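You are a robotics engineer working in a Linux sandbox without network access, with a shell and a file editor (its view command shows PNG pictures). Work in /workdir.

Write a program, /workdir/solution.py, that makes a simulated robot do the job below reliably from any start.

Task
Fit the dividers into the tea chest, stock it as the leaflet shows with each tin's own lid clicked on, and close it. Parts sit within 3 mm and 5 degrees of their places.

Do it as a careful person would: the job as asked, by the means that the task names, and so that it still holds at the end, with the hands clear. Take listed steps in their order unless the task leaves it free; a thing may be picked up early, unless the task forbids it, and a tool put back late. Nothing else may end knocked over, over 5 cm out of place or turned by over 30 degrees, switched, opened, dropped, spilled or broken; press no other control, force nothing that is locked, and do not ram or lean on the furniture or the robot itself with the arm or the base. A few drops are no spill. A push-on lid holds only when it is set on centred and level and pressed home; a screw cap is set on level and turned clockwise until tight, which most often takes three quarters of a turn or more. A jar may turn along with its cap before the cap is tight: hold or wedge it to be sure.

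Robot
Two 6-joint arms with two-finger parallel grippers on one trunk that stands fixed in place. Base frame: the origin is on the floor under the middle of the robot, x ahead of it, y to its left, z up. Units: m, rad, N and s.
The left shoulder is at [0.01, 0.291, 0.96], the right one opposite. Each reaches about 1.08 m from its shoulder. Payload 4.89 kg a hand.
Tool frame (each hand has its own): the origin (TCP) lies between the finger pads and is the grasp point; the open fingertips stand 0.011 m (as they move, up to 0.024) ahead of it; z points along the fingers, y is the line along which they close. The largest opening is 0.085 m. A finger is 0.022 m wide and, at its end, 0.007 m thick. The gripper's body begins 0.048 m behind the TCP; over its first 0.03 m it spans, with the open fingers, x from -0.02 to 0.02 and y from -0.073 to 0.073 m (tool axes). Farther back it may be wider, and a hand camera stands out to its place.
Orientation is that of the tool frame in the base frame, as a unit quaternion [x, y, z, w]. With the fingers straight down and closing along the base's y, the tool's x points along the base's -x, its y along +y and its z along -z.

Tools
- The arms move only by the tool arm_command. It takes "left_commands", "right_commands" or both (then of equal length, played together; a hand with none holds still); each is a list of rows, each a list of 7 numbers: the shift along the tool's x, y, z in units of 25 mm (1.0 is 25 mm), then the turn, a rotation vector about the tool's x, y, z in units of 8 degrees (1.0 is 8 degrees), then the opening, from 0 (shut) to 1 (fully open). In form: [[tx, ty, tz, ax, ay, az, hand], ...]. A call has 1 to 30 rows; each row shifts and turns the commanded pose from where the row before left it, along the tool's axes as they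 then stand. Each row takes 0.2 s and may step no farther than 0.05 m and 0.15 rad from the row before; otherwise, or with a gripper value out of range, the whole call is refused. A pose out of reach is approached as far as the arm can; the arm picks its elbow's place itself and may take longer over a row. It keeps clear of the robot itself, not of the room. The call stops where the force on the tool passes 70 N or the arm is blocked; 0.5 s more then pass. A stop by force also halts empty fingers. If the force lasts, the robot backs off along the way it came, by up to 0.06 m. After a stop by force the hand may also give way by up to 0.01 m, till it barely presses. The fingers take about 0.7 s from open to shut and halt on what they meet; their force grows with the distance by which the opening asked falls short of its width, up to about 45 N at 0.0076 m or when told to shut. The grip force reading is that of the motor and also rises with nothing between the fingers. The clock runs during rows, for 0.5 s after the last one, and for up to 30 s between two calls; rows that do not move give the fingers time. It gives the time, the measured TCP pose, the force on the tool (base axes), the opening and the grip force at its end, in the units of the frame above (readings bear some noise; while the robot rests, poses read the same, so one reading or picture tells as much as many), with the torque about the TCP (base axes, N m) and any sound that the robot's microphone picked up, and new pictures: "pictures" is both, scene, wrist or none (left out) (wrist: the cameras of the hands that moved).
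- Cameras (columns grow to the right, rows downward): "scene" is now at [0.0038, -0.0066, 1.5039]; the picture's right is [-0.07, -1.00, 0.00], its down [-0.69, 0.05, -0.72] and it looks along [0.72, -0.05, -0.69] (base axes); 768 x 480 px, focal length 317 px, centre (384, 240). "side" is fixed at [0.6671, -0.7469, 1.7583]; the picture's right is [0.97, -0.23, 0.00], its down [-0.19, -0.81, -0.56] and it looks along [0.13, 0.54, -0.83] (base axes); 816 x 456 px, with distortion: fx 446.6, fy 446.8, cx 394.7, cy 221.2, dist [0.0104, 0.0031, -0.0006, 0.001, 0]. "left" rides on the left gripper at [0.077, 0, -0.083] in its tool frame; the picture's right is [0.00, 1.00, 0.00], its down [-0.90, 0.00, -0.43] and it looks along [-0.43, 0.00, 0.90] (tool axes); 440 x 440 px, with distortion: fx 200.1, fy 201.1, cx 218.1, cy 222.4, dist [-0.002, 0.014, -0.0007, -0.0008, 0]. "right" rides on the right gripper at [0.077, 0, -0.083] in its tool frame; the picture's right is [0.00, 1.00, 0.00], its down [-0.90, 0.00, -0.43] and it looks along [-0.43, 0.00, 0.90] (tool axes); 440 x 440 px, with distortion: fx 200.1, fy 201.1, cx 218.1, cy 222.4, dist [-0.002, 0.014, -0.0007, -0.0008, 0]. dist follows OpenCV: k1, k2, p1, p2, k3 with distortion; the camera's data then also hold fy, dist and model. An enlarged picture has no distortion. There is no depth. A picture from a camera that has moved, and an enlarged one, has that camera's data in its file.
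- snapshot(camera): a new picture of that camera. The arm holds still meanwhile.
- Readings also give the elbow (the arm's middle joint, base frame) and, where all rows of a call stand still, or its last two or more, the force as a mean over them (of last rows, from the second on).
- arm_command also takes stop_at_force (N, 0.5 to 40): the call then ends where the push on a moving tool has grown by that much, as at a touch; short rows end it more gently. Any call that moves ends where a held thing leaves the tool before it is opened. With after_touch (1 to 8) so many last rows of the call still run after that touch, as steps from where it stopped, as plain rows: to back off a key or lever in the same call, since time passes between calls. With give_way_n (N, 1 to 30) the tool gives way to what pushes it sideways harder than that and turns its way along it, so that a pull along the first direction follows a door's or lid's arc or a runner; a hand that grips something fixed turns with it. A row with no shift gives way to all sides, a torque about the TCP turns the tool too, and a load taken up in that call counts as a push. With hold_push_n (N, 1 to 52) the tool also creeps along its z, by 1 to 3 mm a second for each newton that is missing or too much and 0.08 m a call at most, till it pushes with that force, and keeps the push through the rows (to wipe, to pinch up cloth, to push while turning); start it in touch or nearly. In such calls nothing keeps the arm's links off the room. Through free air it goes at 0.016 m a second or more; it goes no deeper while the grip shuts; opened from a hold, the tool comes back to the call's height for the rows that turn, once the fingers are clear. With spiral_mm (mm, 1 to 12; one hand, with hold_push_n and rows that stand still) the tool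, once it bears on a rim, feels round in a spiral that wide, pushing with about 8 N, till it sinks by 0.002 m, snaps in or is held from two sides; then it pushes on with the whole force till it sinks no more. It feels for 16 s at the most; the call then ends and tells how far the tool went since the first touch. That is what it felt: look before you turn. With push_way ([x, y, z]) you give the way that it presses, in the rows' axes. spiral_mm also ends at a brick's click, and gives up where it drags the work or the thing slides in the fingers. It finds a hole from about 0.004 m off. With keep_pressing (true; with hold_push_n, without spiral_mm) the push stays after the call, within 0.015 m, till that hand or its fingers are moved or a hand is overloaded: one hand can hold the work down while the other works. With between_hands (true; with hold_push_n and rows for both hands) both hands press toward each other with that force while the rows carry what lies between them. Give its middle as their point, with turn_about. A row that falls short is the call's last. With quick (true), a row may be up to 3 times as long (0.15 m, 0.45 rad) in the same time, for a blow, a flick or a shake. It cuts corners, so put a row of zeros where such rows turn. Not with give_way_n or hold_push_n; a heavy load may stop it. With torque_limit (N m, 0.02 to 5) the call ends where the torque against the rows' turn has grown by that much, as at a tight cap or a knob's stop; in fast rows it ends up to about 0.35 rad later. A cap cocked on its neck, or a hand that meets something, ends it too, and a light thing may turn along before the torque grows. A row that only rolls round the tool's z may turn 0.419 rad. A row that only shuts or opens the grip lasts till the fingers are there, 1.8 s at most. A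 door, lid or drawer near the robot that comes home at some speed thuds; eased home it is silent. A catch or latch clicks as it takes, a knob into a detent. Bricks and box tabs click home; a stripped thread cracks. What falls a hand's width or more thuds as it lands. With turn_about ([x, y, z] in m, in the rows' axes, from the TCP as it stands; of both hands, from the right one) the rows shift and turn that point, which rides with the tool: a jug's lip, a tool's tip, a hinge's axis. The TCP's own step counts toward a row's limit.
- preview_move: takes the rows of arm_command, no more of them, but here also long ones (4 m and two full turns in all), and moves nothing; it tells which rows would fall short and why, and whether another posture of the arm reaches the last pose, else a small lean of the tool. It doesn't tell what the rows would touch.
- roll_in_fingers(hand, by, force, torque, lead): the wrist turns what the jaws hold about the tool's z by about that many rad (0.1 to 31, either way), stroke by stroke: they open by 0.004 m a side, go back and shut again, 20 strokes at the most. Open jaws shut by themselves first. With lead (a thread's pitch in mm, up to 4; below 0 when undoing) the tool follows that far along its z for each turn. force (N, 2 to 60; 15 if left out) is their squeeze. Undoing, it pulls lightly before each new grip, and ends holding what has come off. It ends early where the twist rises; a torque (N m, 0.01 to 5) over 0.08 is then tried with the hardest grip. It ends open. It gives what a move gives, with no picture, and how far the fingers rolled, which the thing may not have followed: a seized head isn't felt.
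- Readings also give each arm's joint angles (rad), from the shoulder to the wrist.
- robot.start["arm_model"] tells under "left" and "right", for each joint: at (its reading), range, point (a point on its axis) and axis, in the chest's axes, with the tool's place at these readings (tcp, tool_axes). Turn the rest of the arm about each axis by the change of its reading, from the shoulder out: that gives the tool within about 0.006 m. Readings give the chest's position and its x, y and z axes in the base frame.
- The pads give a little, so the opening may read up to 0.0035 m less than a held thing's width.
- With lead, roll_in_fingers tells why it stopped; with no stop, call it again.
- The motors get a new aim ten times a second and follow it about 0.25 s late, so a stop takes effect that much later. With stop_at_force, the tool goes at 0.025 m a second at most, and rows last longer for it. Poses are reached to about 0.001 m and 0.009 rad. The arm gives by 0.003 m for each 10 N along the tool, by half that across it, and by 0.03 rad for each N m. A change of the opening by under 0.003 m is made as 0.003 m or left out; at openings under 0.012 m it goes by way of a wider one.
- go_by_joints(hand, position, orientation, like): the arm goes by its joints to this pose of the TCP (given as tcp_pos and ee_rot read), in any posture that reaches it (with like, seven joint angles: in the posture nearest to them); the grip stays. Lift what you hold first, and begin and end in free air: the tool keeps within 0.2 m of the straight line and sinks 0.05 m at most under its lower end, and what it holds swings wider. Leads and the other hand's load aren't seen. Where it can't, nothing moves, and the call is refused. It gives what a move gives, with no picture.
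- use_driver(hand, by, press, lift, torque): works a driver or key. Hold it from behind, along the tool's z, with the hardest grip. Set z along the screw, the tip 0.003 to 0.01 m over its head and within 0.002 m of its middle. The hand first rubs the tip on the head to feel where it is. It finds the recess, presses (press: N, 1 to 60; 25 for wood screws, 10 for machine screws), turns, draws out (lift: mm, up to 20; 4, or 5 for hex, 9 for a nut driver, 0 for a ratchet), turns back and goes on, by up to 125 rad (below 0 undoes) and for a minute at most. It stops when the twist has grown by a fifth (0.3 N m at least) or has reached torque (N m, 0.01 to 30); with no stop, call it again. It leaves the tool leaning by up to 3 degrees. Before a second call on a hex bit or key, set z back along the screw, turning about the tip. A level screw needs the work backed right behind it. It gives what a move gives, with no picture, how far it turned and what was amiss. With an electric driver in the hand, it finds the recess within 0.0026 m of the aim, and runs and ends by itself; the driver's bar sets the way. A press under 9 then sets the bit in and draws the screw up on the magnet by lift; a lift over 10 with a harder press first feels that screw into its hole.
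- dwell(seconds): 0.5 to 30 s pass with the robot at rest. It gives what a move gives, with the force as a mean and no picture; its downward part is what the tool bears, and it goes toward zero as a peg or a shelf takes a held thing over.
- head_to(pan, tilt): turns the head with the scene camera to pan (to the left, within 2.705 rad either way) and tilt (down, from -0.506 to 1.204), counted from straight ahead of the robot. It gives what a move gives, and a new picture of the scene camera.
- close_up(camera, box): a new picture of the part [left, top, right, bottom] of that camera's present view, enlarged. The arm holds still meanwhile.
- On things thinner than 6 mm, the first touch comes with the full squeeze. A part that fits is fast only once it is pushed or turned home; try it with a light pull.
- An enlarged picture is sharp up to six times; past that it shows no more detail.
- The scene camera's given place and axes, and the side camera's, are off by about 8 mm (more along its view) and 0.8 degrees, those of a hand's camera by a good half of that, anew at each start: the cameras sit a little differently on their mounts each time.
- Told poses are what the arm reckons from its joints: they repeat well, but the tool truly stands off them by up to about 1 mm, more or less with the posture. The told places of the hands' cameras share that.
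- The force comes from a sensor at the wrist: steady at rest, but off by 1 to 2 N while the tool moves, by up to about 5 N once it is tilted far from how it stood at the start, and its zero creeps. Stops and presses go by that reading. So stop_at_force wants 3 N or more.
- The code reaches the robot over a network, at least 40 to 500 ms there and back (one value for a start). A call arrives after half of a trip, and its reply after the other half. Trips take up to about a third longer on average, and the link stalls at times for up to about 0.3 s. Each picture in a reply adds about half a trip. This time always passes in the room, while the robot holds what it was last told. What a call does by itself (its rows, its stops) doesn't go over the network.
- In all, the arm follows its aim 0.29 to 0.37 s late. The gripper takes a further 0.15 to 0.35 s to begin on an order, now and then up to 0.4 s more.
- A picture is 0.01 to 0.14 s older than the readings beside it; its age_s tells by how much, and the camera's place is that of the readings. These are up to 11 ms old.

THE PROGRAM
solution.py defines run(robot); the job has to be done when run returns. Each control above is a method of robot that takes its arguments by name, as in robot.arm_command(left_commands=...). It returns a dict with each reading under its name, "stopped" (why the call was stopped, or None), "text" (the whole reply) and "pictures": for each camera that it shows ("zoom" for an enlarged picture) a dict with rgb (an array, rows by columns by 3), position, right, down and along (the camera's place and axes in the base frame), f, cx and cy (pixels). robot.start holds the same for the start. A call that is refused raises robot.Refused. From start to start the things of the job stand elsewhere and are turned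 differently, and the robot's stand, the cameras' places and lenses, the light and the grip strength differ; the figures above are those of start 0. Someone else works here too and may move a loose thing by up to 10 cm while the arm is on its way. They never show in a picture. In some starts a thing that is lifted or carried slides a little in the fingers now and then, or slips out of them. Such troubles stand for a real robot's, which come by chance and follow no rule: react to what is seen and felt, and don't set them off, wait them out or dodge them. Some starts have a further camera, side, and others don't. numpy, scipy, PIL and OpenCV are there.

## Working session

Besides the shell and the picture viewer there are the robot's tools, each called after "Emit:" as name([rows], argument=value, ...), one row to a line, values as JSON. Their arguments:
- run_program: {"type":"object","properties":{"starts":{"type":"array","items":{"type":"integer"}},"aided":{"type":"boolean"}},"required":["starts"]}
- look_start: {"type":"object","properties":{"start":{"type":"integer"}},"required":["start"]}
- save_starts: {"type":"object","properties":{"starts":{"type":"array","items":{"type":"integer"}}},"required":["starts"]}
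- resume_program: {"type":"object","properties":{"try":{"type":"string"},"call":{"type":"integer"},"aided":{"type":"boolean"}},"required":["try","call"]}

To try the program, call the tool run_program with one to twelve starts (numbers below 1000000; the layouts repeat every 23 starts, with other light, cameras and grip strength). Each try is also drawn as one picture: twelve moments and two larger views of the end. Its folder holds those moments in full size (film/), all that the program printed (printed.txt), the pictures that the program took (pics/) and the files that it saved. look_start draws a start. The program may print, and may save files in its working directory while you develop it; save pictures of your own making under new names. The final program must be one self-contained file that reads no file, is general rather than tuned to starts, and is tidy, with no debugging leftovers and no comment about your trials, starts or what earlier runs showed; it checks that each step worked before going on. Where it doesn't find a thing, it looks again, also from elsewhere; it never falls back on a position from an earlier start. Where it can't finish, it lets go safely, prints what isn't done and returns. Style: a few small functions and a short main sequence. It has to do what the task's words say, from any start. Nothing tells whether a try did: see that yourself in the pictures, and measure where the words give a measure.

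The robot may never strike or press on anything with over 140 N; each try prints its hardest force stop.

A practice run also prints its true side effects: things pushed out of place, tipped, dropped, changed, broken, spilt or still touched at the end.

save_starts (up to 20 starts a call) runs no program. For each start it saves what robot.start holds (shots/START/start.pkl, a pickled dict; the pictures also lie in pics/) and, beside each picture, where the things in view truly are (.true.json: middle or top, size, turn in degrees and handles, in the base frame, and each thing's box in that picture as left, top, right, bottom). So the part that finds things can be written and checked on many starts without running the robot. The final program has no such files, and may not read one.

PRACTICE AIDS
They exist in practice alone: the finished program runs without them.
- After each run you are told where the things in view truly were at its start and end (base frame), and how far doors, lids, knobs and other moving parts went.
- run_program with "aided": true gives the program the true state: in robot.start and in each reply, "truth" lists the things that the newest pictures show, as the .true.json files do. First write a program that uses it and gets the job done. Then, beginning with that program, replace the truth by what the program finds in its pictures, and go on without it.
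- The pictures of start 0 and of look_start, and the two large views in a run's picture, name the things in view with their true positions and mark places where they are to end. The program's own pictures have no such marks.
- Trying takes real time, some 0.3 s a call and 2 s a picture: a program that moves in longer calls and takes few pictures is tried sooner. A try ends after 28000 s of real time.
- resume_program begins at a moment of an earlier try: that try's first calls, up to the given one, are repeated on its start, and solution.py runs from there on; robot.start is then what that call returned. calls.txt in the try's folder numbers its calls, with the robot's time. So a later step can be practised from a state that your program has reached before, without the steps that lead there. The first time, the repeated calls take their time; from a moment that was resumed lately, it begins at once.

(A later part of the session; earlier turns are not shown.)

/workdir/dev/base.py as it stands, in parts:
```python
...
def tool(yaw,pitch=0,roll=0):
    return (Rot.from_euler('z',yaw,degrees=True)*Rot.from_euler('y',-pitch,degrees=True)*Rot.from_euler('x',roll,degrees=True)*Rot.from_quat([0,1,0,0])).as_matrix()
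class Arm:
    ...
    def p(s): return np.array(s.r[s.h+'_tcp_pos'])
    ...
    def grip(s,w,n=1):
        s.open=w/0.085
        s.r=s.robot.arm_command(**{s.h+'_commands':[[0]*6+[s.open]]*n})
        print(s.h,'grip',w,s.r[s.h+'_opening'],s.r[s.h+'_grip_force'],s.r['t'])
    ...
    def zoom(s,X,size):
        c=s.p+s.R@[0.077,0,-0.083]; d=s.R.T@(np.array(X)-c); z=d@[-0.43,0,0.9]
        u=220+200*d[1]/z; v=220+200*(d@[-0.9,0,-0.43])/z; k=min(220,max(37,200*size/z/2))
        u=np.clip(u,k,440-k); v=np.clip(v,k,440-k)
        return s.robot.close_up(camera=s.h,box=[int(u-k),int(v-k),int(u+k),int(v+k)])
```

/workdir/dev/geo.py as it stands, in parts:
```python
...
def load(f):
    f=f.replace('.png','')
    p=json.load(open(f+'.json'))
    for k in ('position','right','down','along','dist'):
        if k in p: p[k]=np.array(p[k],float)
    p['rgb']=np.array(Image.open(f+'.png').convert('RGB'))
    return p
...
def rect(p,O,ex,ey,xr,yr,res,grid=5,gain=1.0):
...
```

View /workdir/dev/m.png

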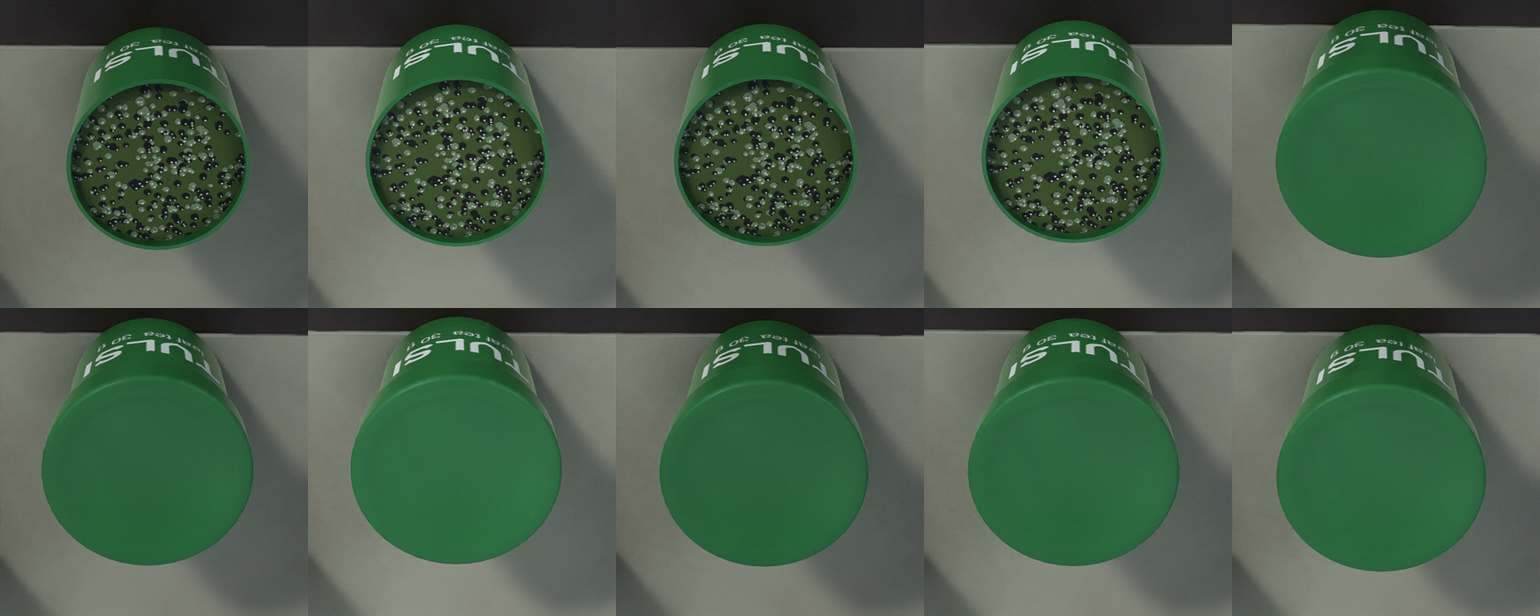

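```bash
cd /workdir; cat dev/base.py | sed "s/^        print(s.h,'t'.*$/        note(s)/; s/^        print(s.h,'grip'.*$/        note(s)/" > solution.py; cat >> solution.py <<'E'
def note(s):
    x=[l[:150] for l in s.r["text"].split("\n") if not l.startswith(("left","right","chest","head","t:","stops so"))]
    if x: print('   ',s.r['t'],s.p,s.r[s.h+'_wrist_force'],x)
def tip(w): return 0.011+np.sqrt(0.0575**2-(w/2-0.0056)**2)-0.044
def run(robot):
    A=Arm(robot,'right')
    def find(name):
        r=robot.snapshot(camera='right')
        t=next((t for t in r['truth'] if t['name']==name),None)
        return t and (t['centre'],t['tilt'])
    def go(p,R=None,**k):
        A.go(p,R,**k)
        if not k: A.go(p,R,hold=2)
    def centre(c,w,z):
        for yaw in (90,0):
            A.grip(w+0.012); go([*c,0.87],tool(yaw)); go([*c,z+tip(w)]); A.grip(0,2); A.grip(w+0.012); go([*c,0.87])
    tin=np.array([0.619,-0.29]); lid=np.array([0.709,-0.006])
    centre(tin,0.046,0.785)
    print('lid')
    centre(lid,0.052,0.743)
    go([*lid,0.745+tip(0.052)]); A.grip(0,2); go([*lid,0.87])
    go([*tin,0.87]); go([*tin,0.796+0.005+0.002+tip(0.052)]); A.grip(0.058,2); go([*tin,0.87]); print(find('green tin lid')); A.grip(0,2)
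    go([*tin,0.803+0.0243])
    for f in (3,8,14,20,28,40):
        A.go(A.p,hold=12,hold_push_n=f)
        print(f,'tip',round(A.p[2]-0.0243,4),A.r['right_wrist_force'])
    go([*tin,0.803+0.0243]); A.go(A.p,hold=12,hold_push_n=3); print('tip',round(A.p[2]-0.0243,4),A.r['right_wrist_force'])
    go([*tin,0.87]); A.grip(0.064); print(find('green tin lid'))
    go([*tin,0.7935+tip(0.052)]); A.grip(0,2); go([*tin,0.83]); print(find('green tin lid'),find('green tea tin'),A.r['right_wrist_force'])
E
```

```text
(no output)
```

Emit:
run_program(starts=[10], aided=true)

```text
start 10: the program ran to its end; ended at 126 s after 72 calls; force stops 2, the hardest at 70 N; side effects: wc tin green lid is still touched; picture: runs/011_start10/film.png
truly, at the start (base frame, m): tea chest middle [0.851, 0.101, 0.777], turned -104.0 degrees; long divider middle [0.725, 0.413, 0.768], turned -99.0 degrees; short divider middle [0.624, 0.429, 0.768], turned -99.0 degrees; short divider middle [0.658, 0.423, 0.768], turned -99.0 degrees; short divider middle [0.691, 0.418, 0.768], turned -99.0 degrees; red tea tin middle [1.081, -0.267, 0.768], turned -118.0 degrees; green tea tin middle [0.619, -0.29, 0.768], turned -90.0 degrees; blue tea tin middle [0.664, -0.188, 0.768], turned 110.0 degrees; yellow tea tin middle [0.68, -0.369, 0.768], turned -95.0 degrees; teal tea bag carton middle [0.797, -0.121, 0.77], turned -68.0 degrees; white tea bag carton middle [0.666, 0.121, 0.77], turned -33.0 degrees; purple tea bag carton middle [0.782, -0.414, 0.77], turned -69.0 degrees; orange tea bag carton middle [0.86, -0.348, 0.77], turned 16.0 degrees; tea chest lid middle [1.02, 0.383, 0.757], turned -4.0 degrees; red tin lid middle [0.988, -0.333, 0.745], turned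 -120.0 degrees; green tin lid middle [0.709, -0.006, 0.745], turned -14.0 degrees
truly, at the end (base frame, m): tea chest middle [0.861, 0.102, 0.777], turned -101.0 degrees; long divider middle [0.725, 0.413, 0.768], turned -99.0 degrees; short divider middle [0.624, 0.429, 0.768], turned -99.0 degrees; short divider middle [0.658, 0.423, 0.768], turned -99.0 degrees; short divider middle [0.691, 0.418, 0.768], turned -99.0 degrees; red tea tin middle [1.081, -0.267, 0.768], turned -118.0 degrees; green tea tin middle [0.624, -0.291, 0.784], turned -92.0 degrees; blue tea tin middle [0.664, -0.188, 0.768], turned 110.0 degrees; yellow tea tin middle [0.68, -0.369, 0.768], turned -95.0 degrees; teal tea bag carton middle [0.797, -0.121, 0.77], turned -68.0 degrees; white tea bag carton middle [0.666, 0.121, 0.77], turned -33.0 degrees; purple tea bag carton middle [0.782, -0.414, 0.77], turned -69.0 degrees; orange tea bag carton middle [0.86, -0.348, 0.77], turned 16.0 degrees; tea chest lid middle [1.02, 0.383, 0.757], turned -4.0 degrees; red tin lid middle [0.988, -0.333, 0.745], turned -120.0 degrees; green tin lid middle [0.624, -0.291, 0.809], turned -16.0 degrees
lid
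    38.9 [ 0.7097 -0.0066  0.7928] [-0.1, -0.1, -0.2] ['stopped in row 5 (right hand): the force on the tool passed its limit at 70 N (the readings are from after the stop); the commanded pose is now the me']
    41.5 [ 0.7083 -0.0052  0.7748] [-1.3, -0.5, 3.6] ['stopped in row 1 (right hand): the force on the tool passed its limit at 70 N (the readings are from after the stop); the commanded pose is now the me']
([0.625, -0.291, 0.798], 15)
3 tip 0.8062 [-0.6, -0.4, 3.1]
8 tip 0.8047 [-1.5, -0.6, 7.9]
    97.3 [ 0.619  -0.2899  0.8228] [-2.5, -0.5, 12.8] ['heard: snap']
14 tip 0.7985 [-2.5, -0.5, 12.8]
20 tip 0.7981 [-3.6, -0.7, 19.9]
28 tip 0.7981 [-3.8, -0.7, 29.0]
40 tip 0.7979 [-4.3, -0.7, 39.5]
tip 0.7987 [1.2, -0.6, 2.8]
([0.624, -0.289, 0.794], 0)
([0.624, -0.291, 0.809], 0) ([0.624, -0.291, 0.784], 0) [0.6, 0.2, -0.7]
```

```bash
cd /workdir
ls runs/007_start7/pics/*zoom.png | xargs -n1 basename | tr '\n' ' '; cat > dev/t1.py <<'E'
import sys,glob; sys.path.insert(0,'/workdir/dev')
from geo import *
F=sorted(glob.glob('runs/007_start7/pics/*zoom.png'))
O=np.array([0.6,0.1,1.05]); ex=np.array([1.,0,0]); ez=np.array([0,0,-1.])
ims=[rect(load(F[1]),O,ex,ez,(-75,75),(-110,35),0.2,grid=10,gain=2.5),rect(load(F[6]),O,ex,ez,(-110,75),(-140,35),0.25,grid=10,gain=2.5),
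 rect(load(F[3]),O+[0,-0.008,0],ex,ez,(-35,35),(-30,35),0.1,grid=5,gain=2.5), rect(load(F[8]),O+[0,-0.009,0],ex,ez,(-30,30),(-30,35),0.1,grid=5,gain=2.5)]
W=Image.new('RGB',(1500,1380))
W.paste(ims[0],(0,0));W.paste(ims[1],(750,0));W.paste(ims[2],(0,730));W.paste(ims[3],(750,730))
W.save('dev/m.png')
E
python3 dev/t1.py
```

```text
009_zoom.png 011_zoom.png 014_zoom.png 015_zoom.png 016_zoom.png 020_zoom.png 022_zoom.png 025_zoom.png 026_zoom.png 027_zoom.png 061_zoom.png 064_zoom.png 066_zoom.png 079_zoom.png 082_zoom.png 083_zoom.png 085_zoom.png 086_zoom.png 103_zoom.png 104_zoom.png 
```

View /workdir/dev/m.png

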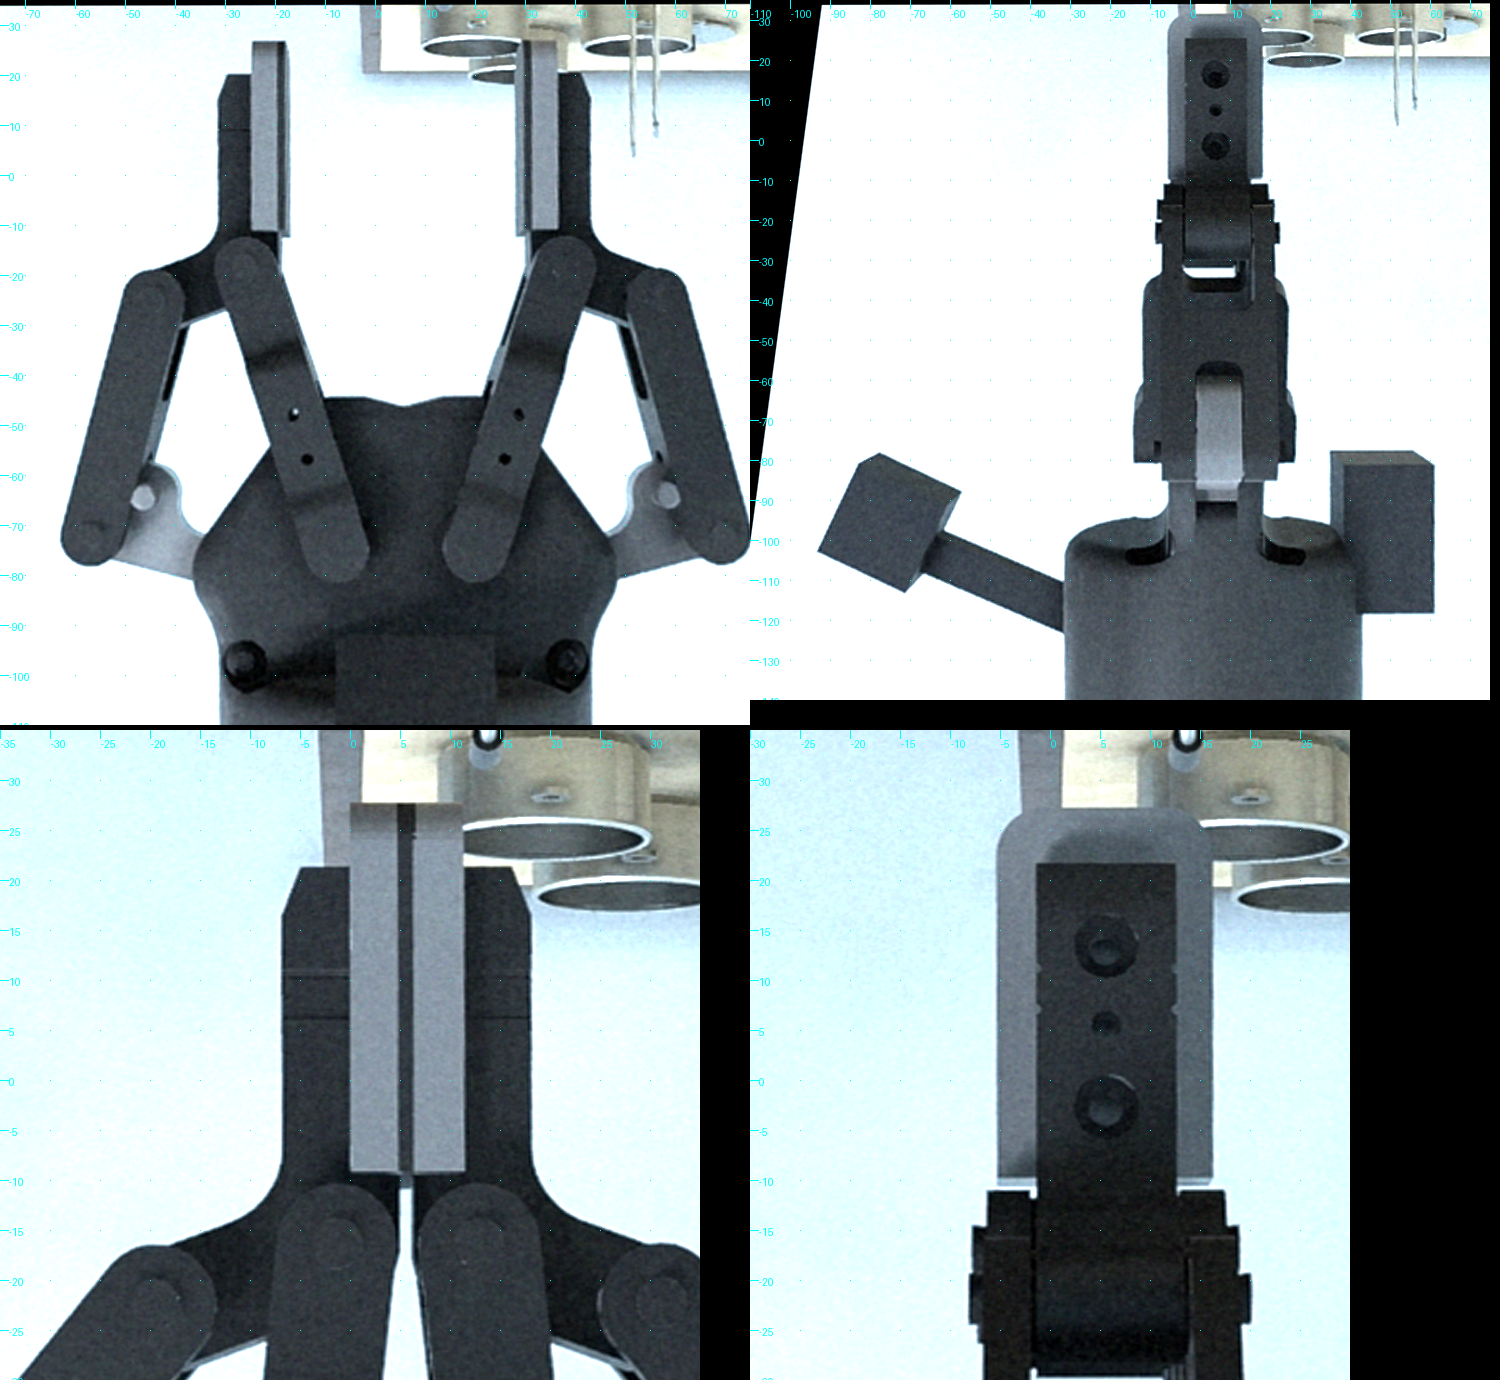

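```bash
cd /workdir && ls && cat dev/base.py && cat dev/geo.py && cat dev/truth.py && cat dev/mont.py
```

```text
dev
pics
runs
shots
solution.py
start0
import numpy as np
from scipy.spatial.transform import Rotation as Rot
def tool(yaw,pitch=0,roll=0):
    return (Rot.from_euler('z',yaw,degrees=True)*Rot.from_euler('y',-pitch,degrees=True)*Rot.from_euler('x',roll,degrees=True)*Rot.from_quat([0,1,0,0])).as_matrix()
class Arm:
    def __init__(s,robot,h):
        s.robot=robot; s.h=h; s.r=robot.start; s.open=1.0
    @property
    def p(s): return np.array(s.r[s.h+'_tcp_pos'])
    @property
    def R(s): return Rot.from_quat(s.r[s.h+'_ee_rot']).as_matrix()
    def go(s,p,R=None,step=0.03,hold=1,**kw):
        p0,R0=s.p,s.R; R=R0 if R is None else R; p=np.array(p,float)
        rv=Rot.from_matrix(R0.T@R).as_rotvec()
        n=int(max(1,np.ceil(np.linalg.norm(p-p0)/step),np.ceil(np.linalg.norm(rv)/0.14)))
        rows=[]; Rc=R0
        for i in range(n):
            rows.append([*(Rc.T@(p-p0)/n/0.025),*(np.degrees(rv/n)/8),s.open]); Rc=Rc@Rot.from_rotvec(rv/n).as_matrix()
        rows+=[[0]*6+[s.open]]*hold
        for i in range(0,len(rows),30):
            s.r=s.robot.arm_command(**{s.h+'_commands':[[float(x) for x in r] for r in rows[i:i+30]]},**kw)
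            if s.r['stopped']: break
        print(s.h,'t',s.r['t'],'p',s.p,'err',np.round((s.p-p)*1000,1),np.round(np.degrees(Rot.from_matrix(R.T@s.R).as_rotvec()),2),'F',s.r[s.h+'_wrist_force'],'o',s.r[s.h+'_opening'],s.r['stopped'])
        return s.r
    def grip(s,w,n=1):
        s.open=w/0.085
        s.r=s.robot.arm_command(**{s.h+'_commands':[[0]*6+[s.open]]*n})
        print(s.h,'grip',w,s.r[s.h+'_opening'],s.r[s.h+'_grip_force'],s.r['t'])
    def snap(s): return s.robot.snapshot(camera=s.h)['pictures'][s.h]
    def zoom(s,X,size):
        c=s.p+s.R@[0.077,0,-0.083]; d=s.R.T@(np.array(X)-c); z=d@[-0.43,0,0.9]
        u=220+200*d[1]/z; v=220+200*(d@[-0.9,0,-0.43])/z; k=min(220,max(37,200*size/z/2))
        u=np.clip(u,k,440-k); v=np.clip(v,k,440-k)
        return s.robot.close_up(camera=s.h,box=[int(u-k),int(v-k),int(u+k),int(v+k)])
import json,numpy as np,cv2
from PIL import Image,ImageDraw
def load(f):
    f=f.replace('.png','')
    p=json.load(open(f+'.json'))
    for k in ('position','right','down','along','dist'):
        if k in p: p[k]=np.array(p[k],float)
    p['rgb']=np.array(Image.open(f+'.png').convert('RGB'))
    return p
def proj(p,X):
    d=np.asarray(X,float)-p['position']; z=d@p['along']
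    x=(d@p['right'])/z; y=(d@p['down'])/z
    if 'dist' in p:
        k1,k2,p1,p2,k3=p['dist']; r2=x*x+y*y; s=1+k1*r2+k2*r2*r2+k3*r2**3
        x,y=x*s+2*p1*x*y+p2*(r2+2*x*x), y*s+p1*(r2+2*y*y)+2*p2*x*y
    return np.stack([p['cx']+p['f']*x,p['cy']+p.get('fy',p['f'])*y],-1)
def rect(p,O,ex,ey,xr,yr,res,grid=5,gain=1.0):
    xs=np.arange(xr[0],xr[1],res); ys=np.arange(yr[1],yr[0],-res)
    X=np.asarray(O)+xs[None,:,None]*np.asarray(ex)/1000+ys[:,None,None]*np.asarray(ey)/1000
    uv=proj(p,X).astype(np.float32)-0.5
    im=cv2.remap(p['rgb'],uv[...,0],uv[...,1],cv2.INTER_CUBIC)
    im=Image.fromarray(np.clip(im*gain,0,255).astype(np.uint8)); d=ImageDraw.Draw(im)
    for x in np.arange(np.ceil(xr[0]/grid)*grid,xr[1],grid):
        u=(x-xr[0])/res; d.line([u,0,u,8],fill='cyan'); d.text((u+1,8),'%g'%x,fill='cyan')
    for y in np.arange(np.ceil(yr[0]/grid)*grid,yr[1],grid):
        v=(yr[1]-y)/res; d.line([0,v,8,v],fill='cyan'); d.text((9,v-4),'%g'%y,fill='cyan')
    for x in np.arange(np.ceil(xr[0]/grid)*grid,xr[1],grid):
        for y in np.arange(np.ceil(yr[0]/grid)*grid,yr[1],grid):
            d.point(((x-xr[0])/res,(yr[1]-y)/res),fill='cyan')
    return im
import json,glob,pickle
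def truth(s):
    T={}
    for f in sorted(glob.glob(f'/workdir/shots/{s}/pics/*.true.json')):
        for t in json.load(open(f))['things']:
            T[(t['name'],tuple(t['centre']))]=t
    return list(T.values())
if __name__=='__main__':
    for s in range(23):
        st=pickle.load(open(f'/workdir/shots/{s}/start.pkl','rb'))
        print('---',s,st['left_tcp_pos'],st['right_tcp_pos'],st['head pan, tilt'],st['chest position'], list(st['pictures']))
        for t in sorted(truth(s),key=lambda t:t['name'].split()[::-1]):
            print('  ',t['name'],t['centre'],t['size'],t['yaw'],t['foot_top_z'],{k:v for k,v in t.items() if k not in('name','centre','size','yaw','foot_top_z','box','tilt')})
import sys
from PIL import Image
out=sys.argv[1]; n=int(sys.argv[2]); sc=float(sys.argv[3]); fs=sys.argv[4:]
ims=[Image.open(f).convert('RGB') for f in fs]
ims=[i.resize((int(i.width*sc),int(i.height*sc)),Image.LANCZOS) if sc!=1 else i for i in ims]
w=max(i.width for i in ims);h=max(i.height for i in ims)
W=Image.new('RGB',(w*n,h*((len(ims)+n-1)//n)))
for k,i in enumerate(ims): W.paste(i,((k%n)*w,(k//n)*h))
W.save(out)
```

View /workdir/start0/pics/000_scene.png

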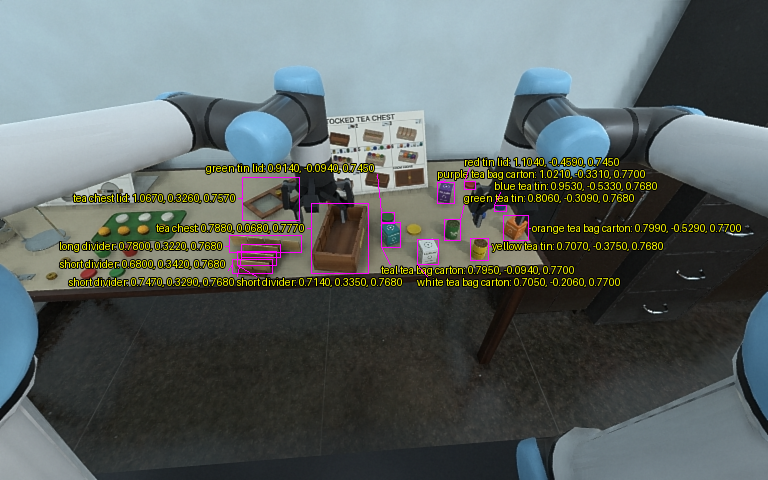

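```bash
cd /workdir && ls runs runs/004_start2/pics runs/005_start2/pics runs/006_start7/pics | grep -v json | head -80; python3 dev/truth.py | head -40; python3 -c "
import pickle,pprint
s=pickle.load(open('shots/0/start.pkl','rb'))
pprint.pprint(s['arm_model'],width=200); print(s.keys()); print({k:{a:(b if a!='rgb' else None) for a,b in v.items()} for k,v in s['pictures'].items()})"
```

```text
runs:
003_start0
004_start1
004_start2
004_start23
004_start3
005_start2
006_start7
007_start7
008_start10
008_start11
008_start12
008_start13
008_start14
008_start7
008_start8
008_start9
009_start10
010_start10
011_start10

runs/004_start2/pics:
000_left.png
000_right.png
000_scene.png
000_side.png
003_scene.png
004_zoom.png
005_zoom.png

runs/005_start2/pics:
000_left.png
000_right.png
000_scene.png
000_side.png
003_left.png
004_zoom.png
005_zoom.png
006_zoom.png
011_left.png
012_zoom.png
016_left.png
017_zoom.png
018_zoom.png
019_zoom.png
023_left.png
024_zoom.png
027_left.png
029_zoom.png
030_zoom.png
033_left.png
034_zoom.png
038_left.png
039_zoom.png
040_zoom.png
044_left.png
048_right.png
049_zoom.png
050_zoom.png
053_right.png
054_zoom.png
058_right.png
059_zoom.png

runs/006_start7/pics:
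000_left.png
000_right.png
000_scene.png
000_side.png
003_right.png
007_left.png
008_zoom.png
009_zoom.png
010_zoom.png
011_zoom.png
012_zoom.png
016_left.png
017_zoom.png
018_zoom.png
019_zoom.png
--- 0 [0.5544, 0.0832, 1.0516] [0.5171, -0.3029, 1.054] [-0.073, 0.761] [-0.0001, 0.0001, 0.9599] ['scene', 'right', 'left', 'side']
   orange tea bag carton [0.799, -0.529, 0.77] [0.049, 0.049, 0.06] -147.0 [0.74, 0.8] {}
   purple tea bag carton [1.021, -0.331, 0.77] [0.049, 0.049, 0.06] -22.0 [0.74, 0.8] {}
   teal tea bag carton [0.795, -0.094, 0.77] [0.049, 0.049, 0.06] 114.0 [0.74, 0.8] {}
   white tea bag carton [0.705, -0.206, 0.77] [0.049, 0.049, 0.06] -81.0 [0.74, 0.8] {}
   tea chest [0.788, 0.068, 0.777] [0.25, 0.134, 0.074] -10.0 [0.74, 0.814] {}
   long divider [0.78, 0.322, 0.768] [0.234, 0.004, 0.044] -101.0 [0.746, 0.79] {}
   short divider [0.68, 0.342, 0.768] [0.118, 0.004, 0.044] -101.0 [0.746, 0.79] {}
   short divider [0.714, 0.335, 0.768] [0.118, 0.004, 0.044] -101.0 [0.746, 0.79] {}
   short divider [0.747, 0.329, 0.768] [0.118, 0.004, 0.044] -101.0 [0.746, 0.79] {}
   tea chest lid [1.067, 0.326, 0.757] [0.25, 0.134, 0.034] 134.0 [0.74, 0.774] {}
   green tin lid [0.914, -0.094, 0.745] [0.052, 0.052, 0.011] 131.0 [0.74, 0.751] {}
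   red tin lid [1.104, -0.459, 0.745] [0.052, 0.052, 0.011] -172.0 [0.74, 0.751] {}
   blue tea tin [0.953, -0.533, 0.768] [0.046, 0.046, 0.056] -168.0 [0.74, 0.796] {}
   green tea tin [0.806, -0.309, 0.768] [0.046, 0.046, 0.056] -64.0 [0.74, 0.796] {}
   red tea tin [0.986, 0.108, 0.768] [0.046, 0.046, 0.056] 157.0 [0.74, 0.796] {}
   yellow tea tin [0.707, -0.375, 0.768] [0.046, 0.046, 0.056] -111.0 [0.74, 0.796] {}
--- 1 [0.4988, 0.2556, 1.106] [0.6331, -0.2069, 1.0025] [0.042, 0.7] [-0.0002, 0.0, 0.9601] ['scene', 'right', 'left', 'side']
   orange tea bag carton [1.036, -0.227, 0.77] [0.049, 0.049, 0.06] -73.0 [0.74, 0.8] {}
   purple tea bag carton [0.727, 0.02, 0.77] [0.049, 0.049, 0.06] 109.0 [0.74, 0.8] {}
   teal tea bag carton [0.707, -0.068, 0.77] [0.049, 0.049, 0.06] -54.0 [0.74, 0.8] {}
   white tea bag carton [0.634, 0.122, 0.77] [0.049, 0.049, 0.06] -61.0 [0.74, 0.8] {}
   tea chest [0.873, 0.135, 0.777] [0.25, 0.134, 0.074] 78.0 [0.74, 0.814] {}
   long divider [0.75, 0.461, 0.768] [0.234, 0.004, 0.044] -99.0 [0.746, 0.79] {}
   short divider [0.65, 0.478, 0.768] [0.118, 0.004, 0.044] -99.0 [0.746, 0.79] {}
   short divider [0.683, 0.472, 0.768] [0.118, 0.004, 0.044] -99.0 [0.746, 0.79] {}
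   short divider [0.717, 0.467, 0.768] [0.118, 0.004, 0.044] -99.0 [0.746, 0.79] {}
   tea chest lid [0.895, 0.439, 0.757] [0.25, 0.134, 0.034] -88.0 [0.74, 0.774] {}
   green tin lid [0.733, 0.177, 0.745] [0.052, 0.052, 0.011] 93.0 [0.74, 0.751] {}
   red tin lid [0.778, -0.261, 0.745] [0.052, 0.052, 0.011] 141.0 [0.74, 0.751] {}
   blue tea tin [0.618, -0.144, 0.768] [0.046, 0.046, 0.056] -84.0 [0.74, 0.796] {}
   green tea tin [1.022, -0.104, 0.768] [0.046, 0.046, 0.056] 112.0 [0.74, 0.796] {}
   red tea tin [0.714, 0.256, 0.768] [0.046, 0.046, 0.056] -137.0 [0.74, 0.796] {}
   yellow tea tin [0.744, -0.162, 0.768] [0.046, 0.046, 0.056] 151.0 [0.74, 0.796] {}
--- 2 [0.5876, 0.2007, 1.0523] [0.5951, -0.3067, 1.0401] [0.026, 0.764] [-0.0, -0.0, 0.96] ['scene', 'right', 'left', 'side']
   orange tea bag carton [0.71, -0.447, 0.77] [0.049, 0.049, 0.06] -173.0 [0.74, 0.8] {}
   purple tea bag carton [0.769, -0.15, 0.77] [0.049, 0.049, 0.06] -54.0 [0.74, 0.8] {}
   teal tea bag carton [0.701, -0.311, 0.77] [0.049, 0.049, 0.06] -61.0 [0.74, 0.8] {}
   white tea bag carton [0.645, -0.21, 0.77] [0.049, 0.049, 0.06] -155.0 [0.74, 0.8] {}
   tea chest [0.736, 0.057, 0.777] [0.25, 0.134, 0.074] 138.0 [0.74, 0.814] {}
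{'left': {'at': [0.37176, 0.23527, 0.0, 1.5399, 1.775, 1.5701, 0.37158],
          'axis': [[0.0, 0.0, -1.0], [0.3633, 0.9317, 0.0], [0.0, 0.0, 0.0], [0.3633, 0.9317, 0.0], [-0.3633, -0.9317, 0.0], [0.9317, -0.3633, -0.0001], [0.0004, 0.0006, 1.0]],
          'point': [[0.06, 0.42, 0.0], [0.0099, 0.2914, 0.0], [0.0099, 0.2914, 0.0], [0.1497, 0.3775, 0.4133], [0.5074, 0.238, 0.3337], [0.4612, 0.1197, 0.3337], [0.5543, 0.0833, 0.2337]],
          'range': [[-2.96706, 2.96706], [-1.65806, 1.95477], [0.0, 0.0], [0.03491, 2.86234], [-1.15192, 4.76475], [-2.96706, 2.96706], [-3.05433, 3.05433]],
          'slides': [False, False, False, False, False, False, False],
          'tcp': [0.5543, 0.0832, 0.0917],
          'tool_axes': [[-1.0, 0.0003, 0.0004], [0.0003, 1.0, -0.0006], [-0.0004, -0.0006, -1.0]]},
 'right': {'at': [-0.03683, -0.06964, 0.0, 1.86663, 1.79734, 1.57132, -0.03665],
           'axis': [[0.0, 0.0, 1.0], [0.0367, 0.9993, 0.0], [0.0, 0.0, 0.0], [0.0367, 0.9993, 0.0], [-0.0367, -0.9993, 0.0], [-0.9993, 0.0367, -0.0002], [0.0002, -0.0006, -1.0]],
           'point': [[0.06, -0.42, 0.0], [0.0651, -0.2821, 0.0], [0.0651, -0.2821, 0.0], [0.0307, -0.4119, 0.424], [0.4125, -0.426, 0.336], [0.4171, -0.299, 0.336], [0.5171, -0.3028, 0.236]],
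           'range': [[-2.96706, 2.96706], [-1.65806, 1.95477], [0.0, 0.0], [0.03491, 2.86234], [-1.15192, 4.76475], [-2.96706, 2.96706], [-3.05433, 3.05433]],
           'slides': [False, False, False, False, False, False, False],
           'tcp': [0.5171, -0.3029, 0.094],
           'tool_axes': [[-1.0, 0.0002, -0.0002], [0.0002, 1.0, -0.0006], [0.0002, -0.0006, -1.0]]}}
dict_keys(['stopped', 'text', 't', 'left_tcp_pos', 'left_ee_rot', 'left_wrist_force', 'left_wrist_torque', 'left_opening', 'left_grip_force', 'left_joint angles', 'left_elbow', 'right_tcp_pos', 'right_ee_rot', 'right_wrist_force', 'right_wrist_torque', 'right_opening', 'right_grip_force', 'right_joint angles', 'right_elbow', 'chest position', 'chest axes', 'head pan, tilt', 'pictures', 'arm_model'])
{'scene': {'position': array([ 0.0038, -0.0066,  1.5039]), 'right': array([-0.0734, -0.9973,  0.    ]), 'down': array([-0.6875,  0.0506, -0.7244]), 'along': array([ 0.7224, -0.0532, -0.6894]), 'f': 317.3, 'cx': 384.0, 'cy': 240.0, 'age_s': 0.117, 'rgb': None}, 'right': {'position': array([ 0.4396, -0.3015,  1.1372]), 'right': array([-3.0e-04,  1.0e+00, -1.7e-03]), 'down': array([0.9024, 0.001 , 0.431 ]), 'along': array([ 0.431 , -0.0013, -0.9024]), 'f': 200.1, 'cx': 218.1, 'cy': 222.4, 'fy': 201.1, 'dist': array([-0.002 ,  0.014 , -0.0007, -0.0008,  0.    ]), 'model': 'radial', 'age_s': 0.102, 'rgb': None}, 'left': {'position': array([0.4777, 0.0835, 1.1346]), 'right': array([-3.0e-04,  1.0e+00, -1.8e-03]), 'down': array([0.9026, 0.001 , 0.4305]), 'along': array([ 0.4305, -0.0015, -0.9026]), 'f': 200.1, 'cx': 218.1, 'cy': 222.4, 'fy': 201.1, 'dist': array([-0.002 ,  0.014 , -0.0007, -0.0008,  0.    ]), 'model': 'radial', 'age_s': 0.125, 'rgb': None}, 'side': {'position': array([ 0.6671, -0.7469,  1.7583]),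 'right': array([ 0.9732, -0.2302,  0.    ]), 'down': array([-0.1908, -0.8066, -0.5595]), 'along': array([ 0.1288,  0.5445, -0.8288]), 'f': 446.6, 'cx': 394.7, 'cy': 221.2, 'fy': 446.8, 'dist': array([ 0.0104,  0.0031, -0.0006,  0.001 ,  0.    ]), 'model': 'radial', 'age_s': 0.118, 'rgb': None}}Traceback (most recent call last):
  File "/workdir/dev/truth.py", line 11, in <module>
    print('---',s,st['left_tcp_pos'],st['right_tcp_pos'],st['head pan, tilt'],st['chest position'], list(st['pictures']))
    ~~~~~^^^^^^^^^^^^^^^^^^^^^^^^^^^^^^^^^^^^^^^^^^^^^^^^^^^^^^^^^^^^^^^^^^^^^^^^^^^^^^^^^^^^^^^^^^^^^^^^^^^^^^^^^^^^^^^^
BrokenPipeError: [Errno 32] Broken pipe
```

```bash
cd /workdir && python3 dev/mont.py /tmp/a.png 4 0.9 runs/005_start2/pics/0{03_left,04_zoom,16_left,17_zoom,23_left,24_zoom,48_right,49_zoom,53_right,54_zoom,58_right,59_zoom}.png
```

```text
(no output)
```

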